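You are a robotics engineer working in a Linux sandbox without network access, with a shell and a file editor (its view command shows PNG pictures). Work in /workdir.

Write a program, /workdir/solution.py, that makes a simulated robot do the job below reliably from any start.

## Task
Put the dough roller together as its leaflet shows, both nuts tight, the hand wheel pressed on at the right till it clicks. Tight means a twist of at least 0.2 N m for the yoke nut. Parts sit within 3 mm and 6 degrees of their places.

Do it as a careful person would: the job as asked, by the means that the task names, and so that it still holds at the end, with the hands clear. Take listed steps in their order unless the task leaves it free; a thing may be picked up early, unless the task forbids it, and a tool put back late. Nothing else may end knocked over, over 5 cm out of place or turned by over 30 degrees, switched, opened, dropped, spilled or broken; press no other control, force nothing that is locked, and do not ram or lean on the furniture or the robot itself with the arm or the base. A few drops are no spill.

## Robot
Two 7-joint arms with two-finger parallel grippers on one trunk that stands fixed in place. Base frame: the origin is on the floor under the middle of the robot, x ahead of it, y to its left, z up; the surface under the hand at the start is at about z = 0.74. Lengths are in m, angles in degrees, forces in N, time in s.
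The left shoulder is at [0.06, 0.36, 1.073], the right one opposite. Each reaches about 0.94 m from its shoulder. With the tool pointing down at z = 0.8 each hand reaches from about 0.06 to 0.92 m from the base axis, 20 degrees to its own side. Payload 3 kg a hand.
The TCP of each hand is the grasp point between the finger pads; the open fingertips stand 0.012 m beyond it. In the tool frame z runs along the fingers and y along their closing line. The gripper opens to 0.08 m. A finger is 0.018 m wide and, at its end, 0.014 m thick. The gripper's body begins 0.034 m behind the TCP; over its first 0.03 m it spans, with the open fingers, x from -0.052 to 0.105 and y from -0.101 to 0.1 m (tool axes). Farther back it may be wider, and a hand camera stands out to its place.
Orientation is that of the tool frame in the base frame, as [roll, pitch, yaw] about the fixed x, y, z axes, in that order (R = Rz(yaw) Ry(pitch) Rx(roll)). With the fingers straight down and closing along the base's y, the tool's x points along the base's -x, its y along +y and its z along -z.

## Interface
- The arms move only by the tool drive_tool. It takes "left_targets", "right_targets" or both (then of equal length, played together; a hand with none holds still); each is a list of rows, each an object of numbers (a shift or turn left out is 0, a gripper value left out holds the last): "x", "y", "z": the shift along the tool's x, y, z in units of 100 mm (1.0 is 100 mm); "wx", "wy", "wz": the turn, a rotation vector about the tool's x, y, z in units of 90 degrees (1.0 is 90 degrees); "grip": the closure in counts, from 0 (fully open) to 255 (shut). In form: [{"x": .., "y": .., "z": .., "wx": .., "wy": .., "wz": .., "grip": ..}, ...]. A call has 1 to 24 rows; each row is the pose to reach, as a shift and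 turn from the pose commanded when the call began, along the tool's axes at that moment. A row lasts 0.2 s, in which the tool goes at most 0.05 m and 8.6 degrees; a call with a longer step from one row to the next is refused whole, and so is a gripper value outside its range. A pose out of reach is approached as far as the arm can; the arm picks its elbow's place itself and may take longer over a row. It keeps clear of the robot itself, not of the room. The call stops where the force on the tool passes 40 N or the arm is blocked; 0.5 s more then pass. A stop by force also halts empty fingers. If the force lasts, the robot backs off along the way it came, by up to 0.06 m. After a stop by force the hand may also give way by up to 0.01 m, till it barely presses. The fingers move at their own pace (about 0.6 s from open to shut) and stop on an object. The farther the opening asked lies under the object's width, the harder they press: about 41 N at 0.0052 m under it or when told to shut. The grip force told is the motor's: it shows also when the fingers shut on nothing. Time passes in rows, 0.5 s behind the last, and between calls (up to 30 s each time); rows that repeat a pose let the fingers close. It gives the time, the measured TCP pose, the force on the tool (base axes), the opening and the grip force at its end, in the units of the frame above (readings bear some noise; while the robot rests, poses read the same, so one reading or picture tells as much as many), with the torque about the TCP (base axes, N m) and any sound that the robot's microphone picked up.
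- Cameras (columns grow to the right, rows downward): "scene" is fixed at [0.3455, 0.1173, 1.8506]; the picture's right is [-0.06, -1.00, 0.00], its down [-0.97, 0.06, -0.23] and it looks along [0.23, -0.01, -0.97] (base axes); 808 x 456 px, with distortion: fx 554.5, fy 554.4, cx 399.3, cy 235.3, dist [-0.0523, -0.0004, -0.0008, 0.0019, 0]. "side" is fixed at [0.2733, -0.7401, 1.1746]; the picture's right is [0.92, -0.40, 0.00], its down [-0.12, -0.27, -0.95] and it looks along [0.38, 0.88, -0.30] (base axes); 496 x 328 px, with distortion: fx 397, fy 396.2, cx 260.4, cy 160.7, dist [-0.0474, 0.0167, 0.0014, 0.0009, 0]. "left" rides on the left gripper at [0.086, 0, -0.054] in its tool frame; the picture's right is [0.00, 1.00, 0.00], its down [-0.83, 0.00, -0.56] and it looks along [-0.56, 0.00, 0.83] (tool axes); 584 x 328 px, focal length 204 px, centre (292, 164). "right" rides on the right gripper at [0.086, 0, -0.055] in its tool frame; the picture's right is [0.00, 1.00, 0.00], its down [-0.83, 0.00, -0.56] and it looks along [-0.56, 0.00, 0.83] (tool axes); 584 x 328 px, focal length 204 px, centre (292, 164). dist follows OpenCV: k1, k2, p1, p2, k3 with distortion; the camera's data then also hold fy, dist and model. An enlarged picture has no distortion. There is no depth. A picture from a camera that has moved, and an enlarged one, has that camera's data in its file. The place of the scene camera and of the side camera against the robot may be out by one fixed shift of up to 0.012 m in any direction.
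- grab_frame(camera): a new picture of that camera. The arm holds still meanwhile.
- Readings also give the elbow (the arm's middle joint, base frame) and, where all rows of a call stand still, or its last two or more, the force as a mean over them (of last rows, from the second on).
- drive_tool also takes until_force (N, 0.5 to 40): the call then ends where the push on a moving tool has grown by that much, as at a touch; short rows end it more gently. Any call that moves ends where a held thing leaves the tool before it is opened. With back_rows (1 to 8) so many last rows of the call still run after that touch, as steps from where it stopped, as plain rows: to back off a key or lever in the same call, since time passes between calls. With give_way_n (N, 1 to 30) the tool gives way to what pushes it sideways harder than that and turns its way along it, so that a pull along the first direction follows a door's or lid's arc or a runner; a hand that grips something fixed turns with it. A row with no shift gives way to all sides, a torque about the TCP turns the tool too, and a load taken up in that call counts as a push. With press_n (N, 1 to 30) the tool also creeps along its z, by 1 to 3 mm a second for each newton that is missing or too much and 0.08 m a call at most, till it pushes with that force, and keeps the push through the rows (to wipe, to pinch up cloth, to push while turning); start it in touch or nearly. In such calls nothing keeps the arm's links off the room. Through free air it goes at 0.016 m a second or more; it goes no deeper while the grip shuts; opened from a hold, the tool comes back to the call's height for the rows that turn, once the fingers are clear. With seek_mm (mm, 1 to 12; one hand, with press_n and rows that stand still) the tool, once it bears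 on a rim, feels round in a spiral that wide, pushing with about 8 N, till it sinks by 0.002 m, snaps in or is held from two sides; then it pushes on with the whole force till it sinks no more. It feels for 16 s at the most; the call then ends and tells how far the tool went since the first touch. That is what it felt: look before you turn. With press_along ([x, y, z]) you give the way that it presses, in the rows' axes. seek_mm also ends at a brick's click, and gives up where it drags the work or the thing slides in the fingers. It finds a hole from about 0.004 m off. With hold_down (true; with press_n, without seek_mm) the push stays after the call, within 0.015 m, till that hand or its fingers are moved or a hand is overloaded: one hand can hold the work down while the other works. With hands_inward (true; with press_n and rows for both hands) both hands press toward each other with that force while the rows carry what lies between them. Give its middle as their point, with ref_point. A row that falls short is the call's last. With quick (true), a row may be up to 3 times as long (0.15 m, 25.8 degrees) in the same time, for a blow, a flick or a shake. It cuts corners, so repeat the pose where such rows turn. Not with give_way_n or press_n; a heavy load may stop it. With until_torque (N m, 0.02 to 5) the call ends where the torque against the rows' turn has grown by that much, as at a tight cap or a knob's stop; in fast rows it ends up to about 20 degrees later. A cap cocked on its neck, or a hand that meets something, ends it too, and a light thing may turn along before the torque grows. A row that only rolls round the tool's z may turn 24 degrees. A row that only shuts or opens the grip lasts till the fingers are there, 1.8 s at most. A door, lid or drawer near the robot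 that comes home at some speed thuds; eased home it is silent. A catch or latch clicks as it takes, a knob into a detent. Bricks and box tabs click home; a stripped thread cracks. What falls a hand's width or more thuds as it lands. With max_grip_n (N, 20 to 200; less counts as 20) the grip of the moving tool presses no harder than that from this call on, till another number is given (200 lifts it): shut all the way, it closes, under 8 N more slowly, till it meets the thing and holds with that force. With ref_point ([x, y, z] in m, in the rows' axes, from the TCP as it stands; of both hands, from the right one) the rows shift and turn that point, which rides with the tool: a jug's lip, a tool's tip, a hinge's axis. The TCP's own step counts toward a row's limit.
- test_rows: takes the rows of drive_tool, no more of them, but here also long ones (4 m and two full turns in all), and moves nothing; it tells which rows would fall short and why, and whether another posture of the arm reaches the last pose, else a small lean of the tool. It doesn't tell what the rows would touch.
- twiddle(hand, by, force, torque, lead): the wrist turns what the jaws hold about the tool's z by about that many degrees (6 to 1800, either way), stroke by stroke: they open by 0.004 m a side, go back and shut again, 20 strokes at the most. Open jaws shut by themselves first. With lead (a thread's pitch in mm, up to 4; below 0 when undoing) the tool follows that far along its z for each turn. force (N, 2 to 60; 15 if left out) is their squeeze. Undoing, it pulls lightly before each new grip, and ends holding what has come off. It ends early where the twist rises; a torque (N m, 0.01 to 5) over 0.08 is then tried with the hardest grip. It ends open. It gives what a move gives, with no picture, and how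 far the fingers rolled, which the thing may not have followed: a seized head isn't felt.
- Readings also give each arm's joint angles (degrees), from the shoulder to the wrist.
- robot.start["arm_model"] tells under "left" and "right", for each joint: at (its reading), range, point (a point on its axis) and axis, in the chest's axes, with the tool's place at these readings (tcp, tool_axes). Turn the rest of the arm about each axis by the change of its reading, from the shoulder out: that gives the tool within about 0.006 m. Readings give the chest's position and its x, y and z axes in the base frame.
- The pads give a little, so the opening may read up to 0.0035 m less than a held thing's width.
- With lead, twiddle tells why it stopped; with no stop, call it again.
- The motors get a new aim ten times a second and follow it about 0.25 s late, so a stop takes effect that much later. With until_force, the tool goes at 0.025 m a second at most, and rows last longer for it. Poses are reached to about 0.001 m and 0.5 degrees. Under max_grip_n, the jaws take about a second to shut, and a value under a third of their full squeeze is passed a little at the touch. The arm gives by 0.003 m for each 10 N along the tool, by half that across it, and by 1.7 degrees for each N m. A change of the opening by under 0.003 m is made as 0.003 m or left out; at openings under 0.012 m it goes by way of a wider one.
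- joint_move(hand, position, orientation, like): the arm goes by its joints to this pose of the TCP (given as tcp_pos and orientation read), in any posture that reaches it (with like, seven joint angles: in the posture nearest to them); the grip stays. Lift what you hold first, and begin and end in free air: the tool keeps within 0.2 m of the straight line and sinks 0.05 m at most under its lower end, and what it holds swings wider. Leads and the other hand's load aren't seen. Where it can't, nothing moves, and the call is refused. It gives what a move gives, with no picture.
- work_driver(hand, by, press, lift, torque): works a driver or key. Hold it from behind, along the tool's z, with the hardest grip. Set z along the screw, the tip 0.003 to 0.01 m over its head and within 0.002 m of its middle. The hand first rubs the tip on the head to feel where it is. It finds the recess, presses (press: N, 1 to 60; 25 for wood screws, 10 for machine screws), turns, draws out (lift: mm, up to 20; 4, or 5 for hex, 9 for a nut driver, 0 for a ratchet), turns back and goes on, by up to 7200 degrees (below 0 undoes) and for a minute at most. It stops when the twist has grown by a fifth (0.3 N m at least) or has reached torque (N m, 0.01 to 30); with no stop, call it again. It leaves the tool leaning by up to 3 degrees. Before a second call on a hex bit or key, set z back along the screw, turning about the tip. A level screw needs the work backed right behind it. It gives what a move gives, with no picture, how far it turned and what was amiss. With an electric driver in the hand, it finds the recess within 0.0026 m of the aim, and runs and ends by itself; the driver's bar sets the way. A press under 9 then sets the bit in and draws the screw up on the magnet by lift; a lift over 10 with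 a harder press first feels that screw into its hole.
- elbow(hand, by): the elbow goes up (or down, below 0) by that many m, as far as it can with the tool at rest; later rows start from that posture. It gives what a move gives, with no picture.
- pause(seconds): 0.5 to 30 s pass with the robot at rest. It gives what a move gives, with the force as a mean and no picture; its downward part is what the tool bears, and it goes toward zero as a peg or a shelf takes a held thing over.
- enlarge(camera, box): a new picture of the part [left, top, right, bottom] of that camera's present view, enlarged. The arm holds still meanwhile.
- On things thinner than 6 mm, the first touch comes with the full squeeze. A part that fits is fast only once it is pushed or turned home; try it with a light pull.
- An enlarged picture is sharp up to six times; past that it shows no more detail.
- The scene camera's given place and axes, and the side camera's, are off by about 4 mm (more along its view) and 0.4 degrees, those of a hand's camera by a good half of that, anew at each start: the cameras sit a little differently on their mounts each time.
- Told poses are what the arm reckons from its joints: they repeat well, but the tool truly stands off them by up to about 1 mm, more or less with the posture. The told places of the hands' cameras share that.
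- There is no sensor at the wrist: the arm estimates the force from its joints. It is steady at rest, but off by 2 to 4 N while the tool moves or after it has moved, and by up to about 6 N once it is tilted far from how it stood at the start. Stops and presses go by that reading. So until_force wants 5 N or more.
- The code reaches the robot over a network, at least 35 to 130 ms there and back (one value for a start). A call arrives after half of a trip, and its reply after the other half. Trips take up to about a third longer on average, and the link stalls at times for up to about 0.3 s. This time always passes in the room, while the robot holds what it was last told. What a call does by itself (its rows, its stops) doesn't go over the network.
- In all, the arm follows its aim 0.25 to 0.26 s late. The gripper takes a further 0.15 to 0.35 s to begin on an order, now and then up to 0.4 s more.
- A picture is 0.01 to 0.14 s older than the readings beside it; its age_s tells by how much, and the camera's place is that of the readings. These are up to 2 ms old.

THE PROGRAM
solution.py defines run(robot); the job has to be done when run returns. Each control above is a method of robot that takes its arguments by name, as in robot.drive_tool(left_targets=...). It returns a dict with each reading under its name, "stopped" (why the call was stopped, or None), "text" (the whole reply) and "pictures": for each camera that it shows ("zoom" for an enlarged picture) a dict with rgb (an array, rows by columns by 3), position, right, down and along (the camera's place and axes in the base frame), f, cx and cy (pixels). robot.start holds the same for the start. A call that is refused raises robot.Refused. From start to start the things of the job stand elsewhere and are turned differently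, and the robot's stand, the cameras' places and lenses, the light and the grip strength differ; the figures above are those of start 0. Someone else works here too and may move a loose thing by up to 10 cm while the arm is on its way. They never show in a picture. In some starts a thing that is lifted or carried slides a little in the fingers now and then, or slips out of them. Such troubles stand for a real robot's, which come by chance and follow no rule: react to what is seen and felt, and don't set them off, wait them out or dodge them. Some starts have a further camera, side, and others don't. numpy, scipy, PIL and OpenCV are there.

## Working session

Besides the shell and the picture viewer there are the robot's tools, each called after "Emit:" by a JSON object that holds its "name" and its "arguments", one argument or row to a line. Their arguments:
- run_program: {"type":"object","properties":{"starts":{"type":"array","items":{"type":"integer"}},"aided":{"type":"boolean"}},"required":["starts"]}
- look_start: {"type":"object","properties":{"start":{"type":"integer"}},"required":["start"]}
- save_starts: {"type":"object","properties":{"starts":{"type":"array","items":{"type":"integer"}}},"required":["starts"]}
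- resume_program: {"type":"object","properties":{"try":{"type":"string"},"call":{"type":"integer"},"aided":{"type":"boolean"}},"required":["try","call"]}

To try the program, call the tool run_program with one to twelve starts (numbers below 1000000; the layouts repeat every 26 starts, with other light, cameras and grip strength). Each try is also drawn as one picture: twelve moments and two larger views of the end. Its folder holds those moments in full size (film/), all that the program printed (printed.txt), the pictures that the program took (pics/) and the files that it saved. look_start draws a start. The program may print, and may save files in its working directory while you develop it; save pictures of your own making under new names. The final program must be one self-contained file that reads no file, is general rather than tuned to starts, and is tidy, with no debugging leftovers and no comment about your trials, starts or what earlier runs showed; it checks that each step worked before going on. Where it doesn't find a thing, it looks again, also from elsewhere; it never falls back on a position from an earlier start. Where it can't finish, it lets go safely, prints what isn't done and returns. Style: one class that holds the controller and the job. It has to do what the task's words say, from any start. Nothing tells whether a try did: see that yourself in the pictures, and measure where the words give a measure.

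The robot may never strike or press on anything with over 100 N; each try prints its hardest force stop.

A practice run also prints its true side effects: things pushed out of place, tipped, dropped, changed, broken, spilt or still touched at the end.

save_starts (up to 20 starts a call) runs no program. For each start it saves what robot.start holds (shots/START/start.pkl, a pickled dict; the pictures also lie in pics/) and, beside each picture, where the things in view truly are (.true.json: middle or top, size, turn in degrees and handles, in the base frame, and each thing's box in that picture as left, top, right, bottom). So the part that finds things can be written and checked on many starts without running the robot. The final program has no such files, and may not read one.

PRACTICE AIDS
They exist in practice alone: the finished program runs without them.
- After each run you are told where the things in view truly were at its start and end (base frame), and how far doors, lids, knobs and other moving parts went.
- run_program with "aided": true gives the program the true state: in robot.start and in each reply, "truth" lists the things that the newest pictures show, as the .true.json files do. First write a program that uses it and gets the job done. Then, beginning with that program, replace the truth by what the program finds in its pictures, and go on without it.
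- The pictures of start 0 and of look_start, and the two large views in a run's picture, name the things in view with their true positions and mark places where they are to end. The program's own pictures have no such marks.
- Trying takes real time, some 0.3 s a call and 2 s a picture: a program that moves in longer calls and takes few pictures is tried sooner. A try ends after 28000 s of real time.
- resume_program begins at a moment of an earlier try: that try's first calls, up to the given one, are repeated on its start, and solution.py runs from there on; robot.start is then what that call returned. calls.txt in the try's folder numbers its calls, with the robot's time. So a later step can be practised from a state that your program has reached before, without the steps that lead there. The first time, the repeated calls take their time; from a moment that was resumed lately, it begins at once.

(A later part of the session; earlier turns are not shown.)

```bash
cd /workdir && cat src/f3_plan.py
```

```text
    # -- planning
    # A move is an arm, a part, a grasp with its opening, and the part's goal: a seat, or else a spot on the board.

    def pick_costs(self, grasps, where, ground):
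        """For each arm the cost of each grasp on a part lying so, and the openings to come with."""
        tools = where @ grasps.tools
        strains = np.array([strain(arm, tools, ground) for arm in self.arms])
        costs, openings = np.full(len(tools), np.inf), np.zeros(len(tools))
        for index in np.flatnonzero(np.isfinite(strains).any(0)):
            width = grasps.widths[index]
            for room, penalty in ((16, 0), (10, 0.5), (6, 1.5)):
                if costs[index] > penalty:
                    cost = penalty + crowding(ground, hand_way(tools[index], width, room))[0]
                    costs[index], openings[index] = min((costs[index], openings[index]), (cost, width + room))
        return strains + costs + grasps.costs, openings

    def placings(self, what, grasps, targets, costs, ground):
        """The ways to bring a part to a target, the easiest first; `costs` are by arm and grasp.

        A target holds poses of the part that differ only in place and heading, with their costs.
        """
        table = [np.empty((0, 5))]
        for number, target in enumerate(targets):
            above_board = lowest(target.poses[0] @ grasps.tools) > self.board[2, 3] + 1
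            suited = above_board & (grasps.fits | (target.seat is None))
            for side, arm in enumerate(self.arms):
                usable = np.flatnonzero(np.isfinite(costs[side]) & suited)
                usable = usable[np.argsort(costs[side, usable])[:max(40, 60000 // len(target.poses))]]
                total = (target.costs[:, None] + costs[side, usable]
                         + strain(arm, target.poses[:, None] @ grasps.tools[usable], ground))
                spots, columns = np.nonzero(np.isfinite(total))
                labels = np.tile((number, side), (len(spots), 1))
                table.append(np.c_[total[spots, columns], labels, spots, usable[columns]])
        table = np.vstack(table)

        def surcharge(row):
            """The cost of a tight fit for the hand, of its moves at the seat, and of a glancing view of that."""
            number, side, spot, index = table[row, 1:].astype(int)
            target, grasp, width = targets[number], grasps.tools[index], grasps.widths[index]
            arm, goal, seating = self.arms[side], target.poses[spot], target.seat is not None
            tools = goal @ np.array(what.swing if seating else [SAME]) @ grasp
            points = np.vstack([hand_way(tool, width, RELEASE) for tool in tools])
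            cost, lift = crowding(ground, points, what.fall * seating)
            if np.isfinite(cost) and len(tools) > 1:
                strains = strain(arm, tools, ground)
                cost += strains.max() - strains[0]
            if np.isfinite(cost) and not arm.holds and touches(what.shape, apply(grasp, hand_points(width + 4)), 1.0):
                cost = np.inf
            glancing = excess((goal @ grasp @ arm.mount)[2, 2], -0.7) * 12 * seating
            return cost + glancing, Record(arm=arm, grasps=grasps, index=index, grasp=grasp, width=width,
                                           lift=lift, goal=goal, seat=target.seat)

        for cost, _, move in ranked(table[:, 0], surcharge):
            move.cost = cost
            yield move

    def moves(self, item, grasps, targets, ground, count):
        """Some different ways to take a part from where it lies to a target, the easiest first."""
        costs, openings = self.pick_costs(grasps, item.where, ground)
        moves = list(islice(varied(self.placings(item.kind, grasps, targets, costs, ground)), count))
        for move in moves:
            move.item, move.opening = item, openings[move.index]
        return moves

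    def seat_targets(self, what):
        """The free seats for a kind of part, with every turn in which it fits there."""
        taken = [item.seat[:3, 3] for item in self.parts if item.kind is what and item.seat is not None]
        return [Record(poses=np.array([self.frame @ seat @ alike]), costs=np.zeros(1), seat=seat @ alike)
                for seat in what.seats if all(norm(seat[:3, 3] - place) > 10 for place in taken)
                for alike in what.alike]

    def board_targets(self, what, rest, ground, avoid=0, berth=0):
        """Free spots on the board, `berth` away from `avoid`, at a cost for how the part goes on from there."""
        spots = apply(self.board, [(x, y, 0) for x in range(-340, 341, 40) for y in range(-135, 136, 30)])
        spots, yaws = [spot for spot in spots if norm(spot - avoid) > berth], range(0, 360, 30)
        disc = np.vstack([arc((0, 0, 0), 2, share, spacing=0.1)[:, :3] for share in np.linspace(0.1, 1, 10)])
        clutter = [excess(-30, clearances(ground, spot + disc * 110)[-1]).mean() / 10 for spot in spots]
        places = np.array([pose(spot) @ turn(Z, yaw) for spot, yaw in product(spots, yaws)])
        flat = resting(what.shape, rest, (0, 0), 0)
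        footprint = apply(flat, skin([what.shape.bounds + [[-8], [8]]], 9)) * (1, 1, 0)
        free = np.array([abs(clearances(ground, apply(place, footprint))).max() < 2 for place in places])
        if not free.any():
            return []
        lying = places[free] @ flat
        seatings = self.placings(what, what.grasps, self.seat_targets(what), np.tile(what.grasps.costs, (2, 1)), ground)
        easiest = {(move.arm.name, move.index): move for move in reversed(list(islice(seatings, 150)))}
        detour = 15 + misturn(what, rest) / 6 + norm(lying[:, :3, 3] - self.frame[:3, 3], axis=1) / 200
        onward = [move.cost + strain(move.arm, lying @ move.grasp, ground)
                  for move in easiest.values() if lowest(flat @ move.grasp) > 1]
        for grasp in onward_grasps(what, rest):
            cost = detour + obstructed(ground, lying, apply(grasp, PALM_OUTLINE))
            onward += [cost + strain(arm, lying @ grasp, ground) for arm in self.arms]
        costs = np.min(onward, axis=0) + np.repeat(clutter, len(yaws))[free]
        return [Record(poses=places[free] @ resting(what.shape, tilt @ rest, (0, 0), 0), costs=costs + cost, seat=None)
                for tilt, cost in what.tilts]

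    def parking_targets(self, ground):
        """Where the wheel stands still: in its cradle, or with the handle's weight against the frame's base."""
        places = [self.board @ pose(RACKS[WHEEL.name]) @ half for half in ANY_HALF_TURN]
        for yaw, flip in product(range(0, 360, 90), (SAME, turn(Y, 180))):
            length, depth = BASE_CORNER[1::-1] if yaw % 180 else BASE_CORNER[:2]
            places.append(self.frame @ turn(Z, yaw) @ shift(0, -depth - 31.5, 40) @ flip @ shift(length - 15))
        places = [place for place in places if abs(apply(inv(self.board), place[:3, 3])[1]) < 140]
        return [Record(poses=np.array([place @ turn(X, angle)]), costs=np.array([move.cost]), seat=None)
                for place in places
                for move in self.moves(part(WHEEL, place), WHEEL.grasps, self.seat_targets(WHEEL), ground, 1)
                for angle in (0, -15, 15)]

    def drag_targets(self, item, without):
        """Places along a roller's axis to which the way is free."""
        ground = height_map(self.board[:3, 3], self.board[2, 3], self.bodies(item, *without))
        points = np.vstack([arc((x, 0, 0), 0, 19 if abs(x) < 66 else 7, spacing=4)[:, :3] for x in range(-92, 113, 4)])
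        points = points[points[:, 2] > -14]
        poses = [item.where @ shift(x) for way in (-1, 1) for x in takewhile(
            lambda x: headroom(ground, apply(item.where @ shift(x), points))[1] > 0, way * np.arange(15, 76, 15))]
        return [Record(poses=np.array([where]), costs=np.zeros(1), seat=None) for where in poses]

    def relay_targets(self, what, rests, ground):
        """Where a part can be laid down in between; worked out once for each height map."""
        targets = []
        for rest in [SAME] if what is WHEEL else rests:
            key = what.name, rest.tobytes()
            if key not in ground.targets:
                ground.targets[key] = (self.parking_targets(ground) if what is WHEEL
                                       else self.board_targets(what, rest, ground))
            targets += ground.targets[key]
        return targets

    def effort(self, item, ground):
        """How hard it is to get a part to its seat in one move or in two, else how far off it lies."""
        what = item.kind
        for move in self.moves(item, what.grasps, self.seat_targets(what), ground, 1):
            return move.cost
        targets = self.relay_targets(what, better_rests(what, item.where) or what.rests[:1], ground)
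        for move in self.moves(item, what.grasps, targets, ground, 1):
            return 25 + move.cost
        return 25 + min(norm(item.where[:3, 3] - arm.shoulder) for arm in self.arms) / 3

    def shifts(self, item, without, ground):
        """Yield lists of moves: turning a part up, laying it elsewhere, and at last dragging or taking it anyhow."""
        what, same = item.kind, [rest_of(item.kind, item.where)]
        for rests in filter(None, (better_rests(what, item.where), same)):
            yield self.moves(item, what.grasps, self.relay_targets(what, rests, ground), ground, 6)
        if what.spin is X:
            grasps = drag_grasps(what)
            yield [move for target in self.drag_targets(item, without)
                   for move in self.moves(item, grasps, [target], ground, 2)]
        else:
            yield self.moves(item, rough_grasps(what, item.where), self.relay_targets(what, same, ground), ground, 6)

    def relay_moves(self, item, without=()):
        """Yield moves that leave a part better placed, the surer kinds of move first."""
        what, ground = item.kind, self.ground(item, *without)
        effort = self.effort(item, ground)
        for moves in self.shifts(item, without, ground):
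            for move in moves:
                move.onward = self.effort(part(what, settled(what, move.goal, self.board[2, 3])), ground)
            moves = [move for move in moves if move.onward < effort - 3]
            yield from sorted(moves, key=lambda move: move.cost + move.onward / 2)

    def seat_moves(self, item, without=()):
        return self.moves(item, item.kind.grasps, self.seat_targets(item.kind), self.ground(item, *without), 8)

    def clearing_moves(self, item):
        """Yield moves that take a loose neighbour away where that frees a part."""
        place = item.where[:3, 3]
        others = [other for other in self.loose() if other is not item and other.kind is not WHEEL]
        others = sorted(others, key=lambda other: norm(other.where[:3, 3] - place) - other.kind.shape.radius)[:4]
        for group in chain(combinations(others, 1), combinations(others[:3], 2)):
            if any(map(self.workable, chain(self.seat_moves(item, group), self.relay_moves(item, group)))):
                other, ground = group[0], self.ground(group[0])
                berth = max(170, norm(other.where[:3, 3] - place) + 50)
                targets = self.board_targets(other.kind, rest_of(other.kind, other.where), ground, place, berth)
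                for grasps in (other.kind.grasps, rough_grasps(other.kind, other.where)):
                    yield from self.moves(other, grasps, targets, ground, 3)

    def shunned(self, arm, tool):
        """Whether the arm has already failed at much the same pose."""
        return any(other is arm and np.less(gap(tool, failed), (6, 12)).all() for other, failed in self.setbacks)

    def workable(self, move):
        """Ask the robot whether the arm really gets to the part and on to its goal."""
        arm = move.arm
        pick, place = move.item.where @ move.grasp, shift(z=move.lift) @ move.goal @ move.grasp
        if self.shunned(arm, pick) or self.shunned(arm, place):
            return False
        self.make_way(arm)
        ground, points = self.ground(), hand_points(move.opening)
        there = route(arm, arm.aim, backed_off(pick, HOVER), ground, points)
        onward = route(arm, pick, shift(z=50) @ place, ground, points) if move.grasps.lifts else [pick]
        return self.in_reach(arm, [*thinned(there, 10), pick, *thinned(onward, 12), place])

    def plan(self, items):
        """The next move for one of the parts: to its seat if that is easy, else by way of the board."""
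        direct = sorted(chain(*map(self.seat_moves, items)), key=lambda move: move.cost)
        easy = [move for move in direct if move.cost < 12 or move.item.kind is WHEEL]
        moves = chain(easy, *map(self.relay_moves, items), direct[len(easy):], *map(self.clearing_moves, items))
        return next(filter(self.workable, moves), None)

    def plan_held(self, move, attempt):
        """A new goal for a part in the hand: a seat once more, then the board, or else where it came from."""
        arm, item, what, ground = move.arm, move.item, move.item.kind, self.ground()
        if attempt or move.seat is None:
            self.setbacks.append((arm, shift(z=move.lift) @ move.goal @ move.grasp))
        grasps = grasp_set([(arm.grasp, arm.width + 0.7, 0, True)])
        costs = np.array([[0 if other is arm else np.inf] for other in self.arms])
        again = move.seat is not None and attempt < (3 if what is WHEEL else 1) and not slid(move)
        seats, spots = self.seat_targets(what) if again else [], self.relay_targets(what, what.rests, ground)
        for spot in spots:
            spot.poses = shift(z=2) @ spot.poses
        moves = chain(*(islice(self.placings(what, grasps, targets, costs, ground), 300) for targets in (seats, spots)))
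        changes = next((new for new in moves if not self.shunned(arm, shift(z=new.lift) @ new.goal @ new.grasp)),
                       Record(goal=item.where, seat=None))
        return Record(**{**vars(move), **vars(changes)})
```

```bash
cd /workdir && cat src/f4_work.py
```

```text
    # -- handling

    def locate(self, camera, item):
        """Measure a part that is thought to lie in front of a camera; False if it is not there."""
        what, others = item.kind, self.sight_blocks(item)
        picture = self.picture(camera, item.where[:3, 3], what.shape.radius + 25)
        slack = (3, 0.7, 4, 4) if what is WHEEL else FLAT if lies_flat(what, item.where) else LOOSE
        if afar(picture, item.where):
            slack = PLANAR
        turned = [pose(item.where[:3, 3], (turn(Z, angle) @ item.where)[:3, :3]) for angle in (0, -8, 8)]
        matches = scan(picture, what.shape, turned, 12, max(0.9, what.shape.radius / 60))
        seen = refit([picture], what, [item.where, *distinct(matches, 3, 2.5)], slack, others)
        shows = seen.share > 0.2 and seen.evidence > min(30, 0.6 * what.shape.radius)
        unmoved = shows and np.less(gap(seen.where, item.where), (4, 4)).all()
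        if unmoved and slack is PLANAR:
            return True
        seen = clearly_better(best_twin([picture], seen, slack, others),
                              recognise(picture, what, item.where, self.level_at, others))
        if not (unmoved or convincing(picture, seen)):
            return False
        item.where = seen.where
        return True

    def forget(self, item):
        self.parts = [other for other in self.parts if other is not item]

    def review(self):
        """Look at everything again after something did not go as planned."""
        self.find_frame()
        for item in self.loose():
            if not self.locate(self.scene, item):
                self.forget(item)
        self.find_parts()
        self.mirages = []

    def inspect(self, what):
        """Look from close by at the loose parts of a kind for which no move was found."""
        self.setbacks = []
        for item in [item for item in self.loose() if item.kind is what]:
            for arm in islice(self.viewpoints(item.where[:3, 3], 250), 1):
                if not self.locate(arm, item):
                    self.forget(item)

    def grips(self, move):
        """Whether the shut fingers stand as far apart as they should on the part."""
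        return max(move.width - move.grasps.play - 3.5, 4) < self.width(move.arm) < move.width + 1.5

    def take(self, move):
        """Grasp a part from above and lift it; False if the fingers did not find it as they should."""
        arm, item = move.arm, move.item
        tool = item.where @ move.grasp
        self.drive(arm, [backed_off(tool, HOVER - 20)])
        if self.feel(arm, tool, 5) < 3 and not self.flipped(arm):
            self.grip(arm, 0)
            if self.grips(move):
                miss = (inv(tool) @ self.tool(arm))[:3, 3]
                arm.holds, arm.grasp, arm.width = item, move.grasp @ pose(miss * (1, 0, 1)), self.width(arm)
                if not move.grasps.lifts or self.feel(arm, shift(z=30) @ self.tool(arm), 5, 16) < 10:
                    return self.holding(arm)
                self.feel(arm, tool)
                arm.holds = None
            self.grip(arm, move.opening)
        self.drive(arm, [backed_off(self.tool(arm), HOVER)], 20)
        return False

    def holding(self, arm):
        """Whether the part is still between the fingers; one that slipped out is forgotten."""
        if arm.holds and self.width(arm) < 0.4 * arm.width:
            self.forget(arm.holds)
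            arm.holds = None
        return bool(arm.holds)

    def let_go(self, arm, opened=False):
        """Open the fingers a little, unless they are open, and raise the hand."""
        if not opened:
            self.grip(arm, self.width(arm) + RELEASE + 1)
        arm.holds = None
        self.drive(arm, [backed_off(self.tool(arm), HOVER)], 20)

    def set_down(self, move):
        """Lay the held part on the board, or drag it there."""
        arm, item = move.arm, move.item
        if not move.grasps.lifts:
            self.feel(arm, move.goal @ arm.grasp, 4, 20)
        elif not (self.travel(arm, shift(z=45) @ move.goal @ arm.grasp) and self.holding(arm)):
            return False
        else:
            self.sight_held(arm)
            if self.feel(arm, shift(z=-2) @ move.goal @ arm.grasp, 3, 7) > 12:
                return False
        if not self.holding(arm):
            return False
        item.where = settled(item.kind, self.held_pose(arm), self.board[2, 3])
        self.let_go(arm)
        return self.locate(arm, item)

    def sight_held(self, arm):
        """Measure the held part, which may have slid or swivelled between the pads; give the picture if it shows."""
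        what, tool, others = arm.holds.kind, self.tool(arm), self.bodies()
        held, axes = self.held_pose(arm), tool[:3, [2, 0, 1]]
        picture = self.picture(arm, held[:3, 3] - Z * 8, what.shape.radius + 18)
        moved = [tool @ shift(x, 0, z) @ turn(Y, angle) @ inv(arm.grasp)
                 for x, z, angle in product((0, -5, 5), (0, 5, 10, -5), (0, -9, 9))]
        wobble = 2 if what is WHEEL else 0.4
        seen = clearly_better(refit([picture], what, [held], (0.7, 0.5, wobble, 1.5), others, axes=axes),
                              refit([picture], what, moved, (2, 0.5, 2 * wobble, 4), others, axes=axes))
        if seen.share > 0.2:
            arm.grasp = inv(seen.where) @ tool
            return picture
        return None

    def sight(self, move):
        """Measure the held part and the frame together; False if either does not show or the part has slid."""
        arm = move.arm
        close = self.sight_held(arm) if self.holding(arm) else None
        if close is None or slid(move):
            return False
        held = arm.holds.kind.shape, self.held_pose(arm)
        return self.follow_frame([close, self.picture(arm)], [*self.bodies()[1:], held])

    def follow_frame(self, pictures, others):
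        """Fit the frame, which may have been nudged, in a hand camera's pictures; False if it is gone."""
        seen = refit(pictures, FRAME, [self.frame], (1.5, 0.7, 0.1, 0.3), others)
        nudged = refit(pictures, FRAME, [self.frame], (5, 0.7, 0.1, 2.5), others, (10, 5, 3, 1.5, 0.8))
        if nudged.evidence > 50:
            seen = clearly_better(seen, nudged)
        if seen.share > 0.2 and seen.evidence > 10:
            self.frame = seen.where
        return seen.share > 0.2 or seen.evidence > -15

    def on_way(self, move, distance, offset=(0, 0, 0)):
        """The part's pose this far short of its seat."""
        return self.frame @ pose(move.item.kind.way * distance + offset) @ move.seat

    def insert(self, move):
        """Line the held part up with its guides and slide it in as far as it goes lightly."""
        arm, what = move.arm, move.item.kind
        clear = excess(STUD_Z + 8, height_range(what.shape, move.seat)[0])
        above = shift(z=clear) @ self.on_way(move, 28 if what is WHEEL else 0)
        if not (self.travel(arm, above @ arm.grasp) and self.sight(move)):
            return False
        depth, jams = move.lift or -1.0, 0
        for offset in OFFSETS @ (Y, np.cross(what.way, Y)):
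            if self.feel(arm, self.on_way(move, what.entry + 6) @ arm.grasp, 5) > 3 or not self.sight(move):
                break
            self.drive(arm, [self.on_way(move, what.entry + 3, offset) @ arm.grasp])
            left = self.feel(arm, self.on_way(move, max(depth, what.entry - 7), offset) @ arm.grasp, 2)
            if left < 3 and depth < what.entry - 7:
                self.feel(arm, self.on_way(move, depth, offset) @ arm.grasp, 3)
            short = gap(self.frame @ move.seat, self.held_pose(arm))[0]
            entered = short < max(depth + 3, what.stop) and self.holding(arm)
            if entered and (what is not NUT or self.start_thread(move)):
                return True
            self.drive(arm, [pose(self.frame[:3, :3] @ what.way * (what.entry + 6 - short)) @ self.tool(arm)], 10)
            jams += short < what.entry - 14
            if jams > 2 or not self.holding(arm):
                break
        return False

    def centre_nut(self, arm, height):
        """Aim the held nut upright at this height over the spot where the stud has put it."""
        attitude = turn(Z, heading((arm.aim @ inv(arm.grasp))[:2, 0]))
        self.drive(arm, [shift(*self.held_pose(arm)[:2, 3], height) @ attitude @ arm.grasp], settle=False)

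    def spin(self, arm, angle, **options):
        """Turn the hand clockwise about the axis of its nut; give the angle that it made."""
        nut = arm.aim @ inv(arm.grasp)
        self.drive(arm, [nut @ turn(Z, -angle * k / 8) @ arm.grasp for k in range(1, 9)], settle=False, **options)
        return angle / 2 - wrap(heading((inv(nut) @ arm.aim @ inv(arm.grasp))[:2, 0]) + angle / 2)

    def stroke_for(self, move):
        """The angle at which the longest free stroke round a nut begins, and its length."""
        arm, ground, angles = move.arm, self.ground(move.item), np.arange(-330, 331, 6)
        nut = pose(self.on_way(move, 0)[:3, 3], self.held_pose(arm)[:3, :3])
        tools = np.array([nut @ turn(Z, -angle) @ arm.grasp for angle in angles])
        rubs = [headroom(ground, apply(tool, PALM_SKIN))[1] < 1 for tool in tools]
        blocked = angles[np.isinf(strain(arm, tools, ground)) | rubs]
        first, last = blocked[blocked < 0].max(initial=-330), blocked[blocked > 0].min(initial=330)
        length = np.clip(last - first - 18, 40, STROKE)
        return (first + last - length) / 2, length

    def start_thread(self, move):
        """Turn a nut forward on its stud, and try with a light pull whether the thread took."""
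        arm = move.arm
        self.centre_nut(arm, min(self.held_pose(arm)[2, 3], self.on_way(move, THREAD_START)[2, 3]) - 1.5)
        self.spin(arm, FIRST_TURN, until_torque=0.4)
        height = self.held_pose(arm)[2, 3]
        self.centre_nut(arm, height + 4)
        return self.holding(arm) and self.held_pose(arm)[2, 3] < height + 1.2

    def screw(self, move):
        """Spin a nut down stroke by stroke till the twist holds up; the fingers end open.

        Friction in the wrist can end a stroke too, so an early stop has to come again and again.
        """
        arm, (back, stroke) = move.arm, self.stroke_for(move)
        top, bottom, lead, stops = self.held_pose(arm)[2, 3], self.on_way(move, 0)[2, 3], 0, 0
        for _ in range(int(360 * (THREAD_START / PITCH + 2) / stroke) + 6):
            self.centre_nut(arm, max(top - lead, bottom))
            self.grip(arm, 40)
            overdue = lead > THREAD_START + 0.3
            if stops >= (2 if overdue else 5):
                return True
            self.spin(arm, back)
            self.grip(arm, 0)
            if self.grips(move):
                back = -self.spin(arm, stroke, until_torque=SNUG if overdue else TIGHT)
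            if not self.grips(move):
                break
            lead -= back * PITCH / 360
            stops = stops + 1 if "torque" in (self.reading["stopped"] or "") else 0
        self.grip(arm, 40)
        return False

    def press(self, arm, most):
        """Push along the stub, a little harder each time, till the wheel clicks or so many N are reached."""
        way, rest = -self.frame[:3, 0], self.force(arm)
        for _ in range(24):
            if "snap" in self.sounds or (rest - self.force(arm)) @ way > most:
                break
            self.drive(arm, [pose(way * 1.3) @ arm.aim], settle=False)
        return "snap" in self.sounds

    def push_hub(self, item):
        """Press a wheel that hangs on the stub straight home with the shut fingertips."""
        ground, points = self.ground(), hand_points(0)
        out = excess(apply(inv(self.frame @ WHEEL.seats[0]), item.where[:3, 3])[0], 0)
        tools = self.frame @ WHEEL.seats[0] @ shift(out + RIM_X) @ hub_pushes()
        costs = [crowding(ground, apply(tool, points[points[:, 2] < -8]))[0] for tool in tools]
        costs = np.array([strain(arm, tools, ground) + costs for arm in self.arms])
        for side, index in np.transpose(np.unravel_index(costs.argsort(None)[:6], costs.shape)):
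            arm, start = self.arms[side], pose(self.frame[:3, 0] * 7) @ tools[index]
            if np.isfinite(costs[side, index]) and self.travel(arm, backed_off(start, HOVER), 0):
                if self.feel(arm, start, 5) < 3:
                    self.drive(arm, [pose(self.frame[:3, 0]) @ tools[index]], 3)
                    self.press(arm, 34)
                self.drive(arm, [start, backed_off(start, HOVER)], 15)
                break
        return "snap" in self.sounds

    def screw_again(self, move):
        """Take hold of a nut that is on its stud but not yet tight, and go on with it."""
        arm, tool = move.arm, move.item.where @ move.grasp
        there = self.travel(arm, backed_off(tool, HOVER), move.opening) and self.feel(arm, tool, 5) < 3
        tight = there and self.screw(move)
        self.drive(arm, [backed_off(self.tool(arm), HOVER)], 20)
        return tight

    def seat_views(self, move):
        """Cameras that see a seat: first the hand that is there, then, with the frame found anew, others."""
        yield move.arm
        self.find_frame()
        yield from islice(self.viewpoints(self.on_way(move, 0)[:3, 3], 220), 3)

    def check_seat(self, move, share):
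        """How far from its seat a part is, in the frame's axes; None if less than this share of it shows."""
        item, what = move.item, move.item.kind
        for arm in self.seat_views(move):
            picture = self.picture(arm, self.on_way(move, what.entry / 3)[:3, 3], what.shape.radius + 40)
            self.follow_frame([picture], [*self.bodies(item)[1:], (what.shape, self.on_way(move, 0))])
            guesses = [self.on_way(move, distance) for distance in np.arange(0, what.entry + 8, 3)]
            seen = refit([picture], what, guesses, (1, 1, 1.5, 1.5), self.bodies(item))
            if what is WHEEL:
                seen = best_twin([picture], seen, (1, 1, 1.5, 1.5), self.bodies(item))
            item.where = seen.where
            miss = apply(inv(self.frame), seen.where[:3, 3]) - move.seat[:3, 3]
            if seen.share > share and norm(miss) < SEATED or seen.share > 0.3 and what.stop:
                return miss
        return miss if seen.share > max(share, 0.3) else None

    def confirm(self, move, fast, share=0.2):
        """Check that a part sits; a nut or the wheel that is not yet fast is worked on again."""
        item, what = move.item, move.item.kind
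        for _ in range(4):
            miss = self.check_seat(move, share)
            if miss is None:
                self.forget(item)
            elif fast and norm(miss) < SEATED + (what is WHEEL):
                item.seat = move.seat
            elif what.stop and norm(np.cross(miss, what.way)) < 3.5:
                fast = self.push_hub(item) if what is WHEEL else self.screw_again(move)
                continue
            return item.seat is not None
        raise RuntimeError(f"the {what.name} does not go fast")

    def fasten(self, move):
        """Finish with a part that is in its guides, let go of it, and check that it sits."""
        what = move.item.kind
        fast = self.screw(move) if what is NUT else what is not WHEEL or self.press(move.arm, 20)
        self.let_go(move.arm, opened=what is NUT)
        return self.confirm(move, fast)

    def fell_in(self, move):
        """Whether a part that left the fingers too soon has come into its guides all the same."""
        if move.seat is None or gap(self.held_pose(move.arm), self.on_way(move, 0))[0] > 120:
            return False
        self.let_go(move.arm, opened=True)
        self.parts.append(move.item)
        return self.confirm(move, fast=not move.item.kind.stop, share=0.37)

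    def deliver(self, move):
        """Bring the held part to its goal; where that fails, look round and try another."""
        arm = move.arm
        for attempt in range(5):
            if move.seat is None and self.set_down(move):
                return True
            if move.seat is not None and self.insert(move):
                return self.fasten(move)
            if not self.holding(arm):
                return self.fell_in(move)
            self.review()
            move = self.plan_held(move, attempt)
        raise RuntimeError(f"the {arm.holds.kind.name} could not be put anywhere")

    def carry_out(self, move):
        """Look at a part from close by and make the move, unless it needs planning anew."""
        arm, item = move.arm, move.item
        planned = item.where @ move.grasp
        if not self.travel(arm, backed_off(planned, HOVER), move.opening):
            self.setbacks.append((arm, planned))
            return False
        if not self.locate(arm, item):
            self.forget(item)
            self.mirages.append((item.kind, item.where[:3, 3]))
            self.setbacks.append((arm, planned))
            return False
        tool = item.where @ move.grasp
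        way = hand_way(tool, move.width, move.opening - move.width)
        if np.greater(gap(planned, tool), (10, 12)).any() or headroom(self.ground(item), way)[0] < 0:
            return True
        if not self.take(move):
            self.setbacks.append((arm, tool))
            return False
        return self.deliver(move)

    # -- the leaflet's steps

    def to_do(self, what):
        """How many parts of a kind have still to be fitted."""
        return len(what.seats) - sum(item.kind is what and item.seat is not None for item in self.parts)

    def mount(self, what):
        """Put all parts of one kind on the frame."""
        dead_ends, self.sounds = 0, ""
        for _ in range(12 * len(what.seats)):
            move = self.plan([item for item in self.loose() if item.kind is what])
            dead_ends = 0 if move else dead_ends + 1
            if dead_ends > 3:
                break
            if not (move and self.carry_out(move)):
                self.review()
            if dead_ends > 1:
                self.inspect(what)
            if not self.to_do(what):
                return
        raise RuntimeError(f"a {what.name} could not be fitted")

    def withdraw(self):
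        """Lay what is still held back where it came from, and take the hands away."""
        for arm in self.arms:
            if self.holding(arm):
                self.go(arm, shift(z=45) @ arm.holds.where @ arm.grasp)
                self.feel(arm, shift(z=-2) @ arm.holds.where @ arm.grasp)
                self.let_go(arm)
        for arm in sorted(self.arms, key=lambda arm: -gap(self.tool(arm), arm.home)[0]):
            self.go(arm, arm.home)

    def run(self):
        """Find everything, fit the parts in the leaflet's order, and end with the hands clear."""
        try:
            for arm in self.arms:
                self.calibrate(arm)
            self.find_board()
            self.find_leaflet()
            self.find_frame()
            self.align_scene()
            self.find_parts()
            for what in STEPS:
                self.mount(what)
        except (RuntimeError, self.robot.Refused) as trouble:
            undone = ", ".join(f"{self.to_do(what)} x {what.name}" for what in filter(self.to_do, STEPS))
            print(f"Stopped: {trouble}. Not fitted: {undone}.")
        else:
            print("The dough roller is put together.")
        self.withdraw()


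def run(robot):
    DoughRollerJob(robot).run()
```

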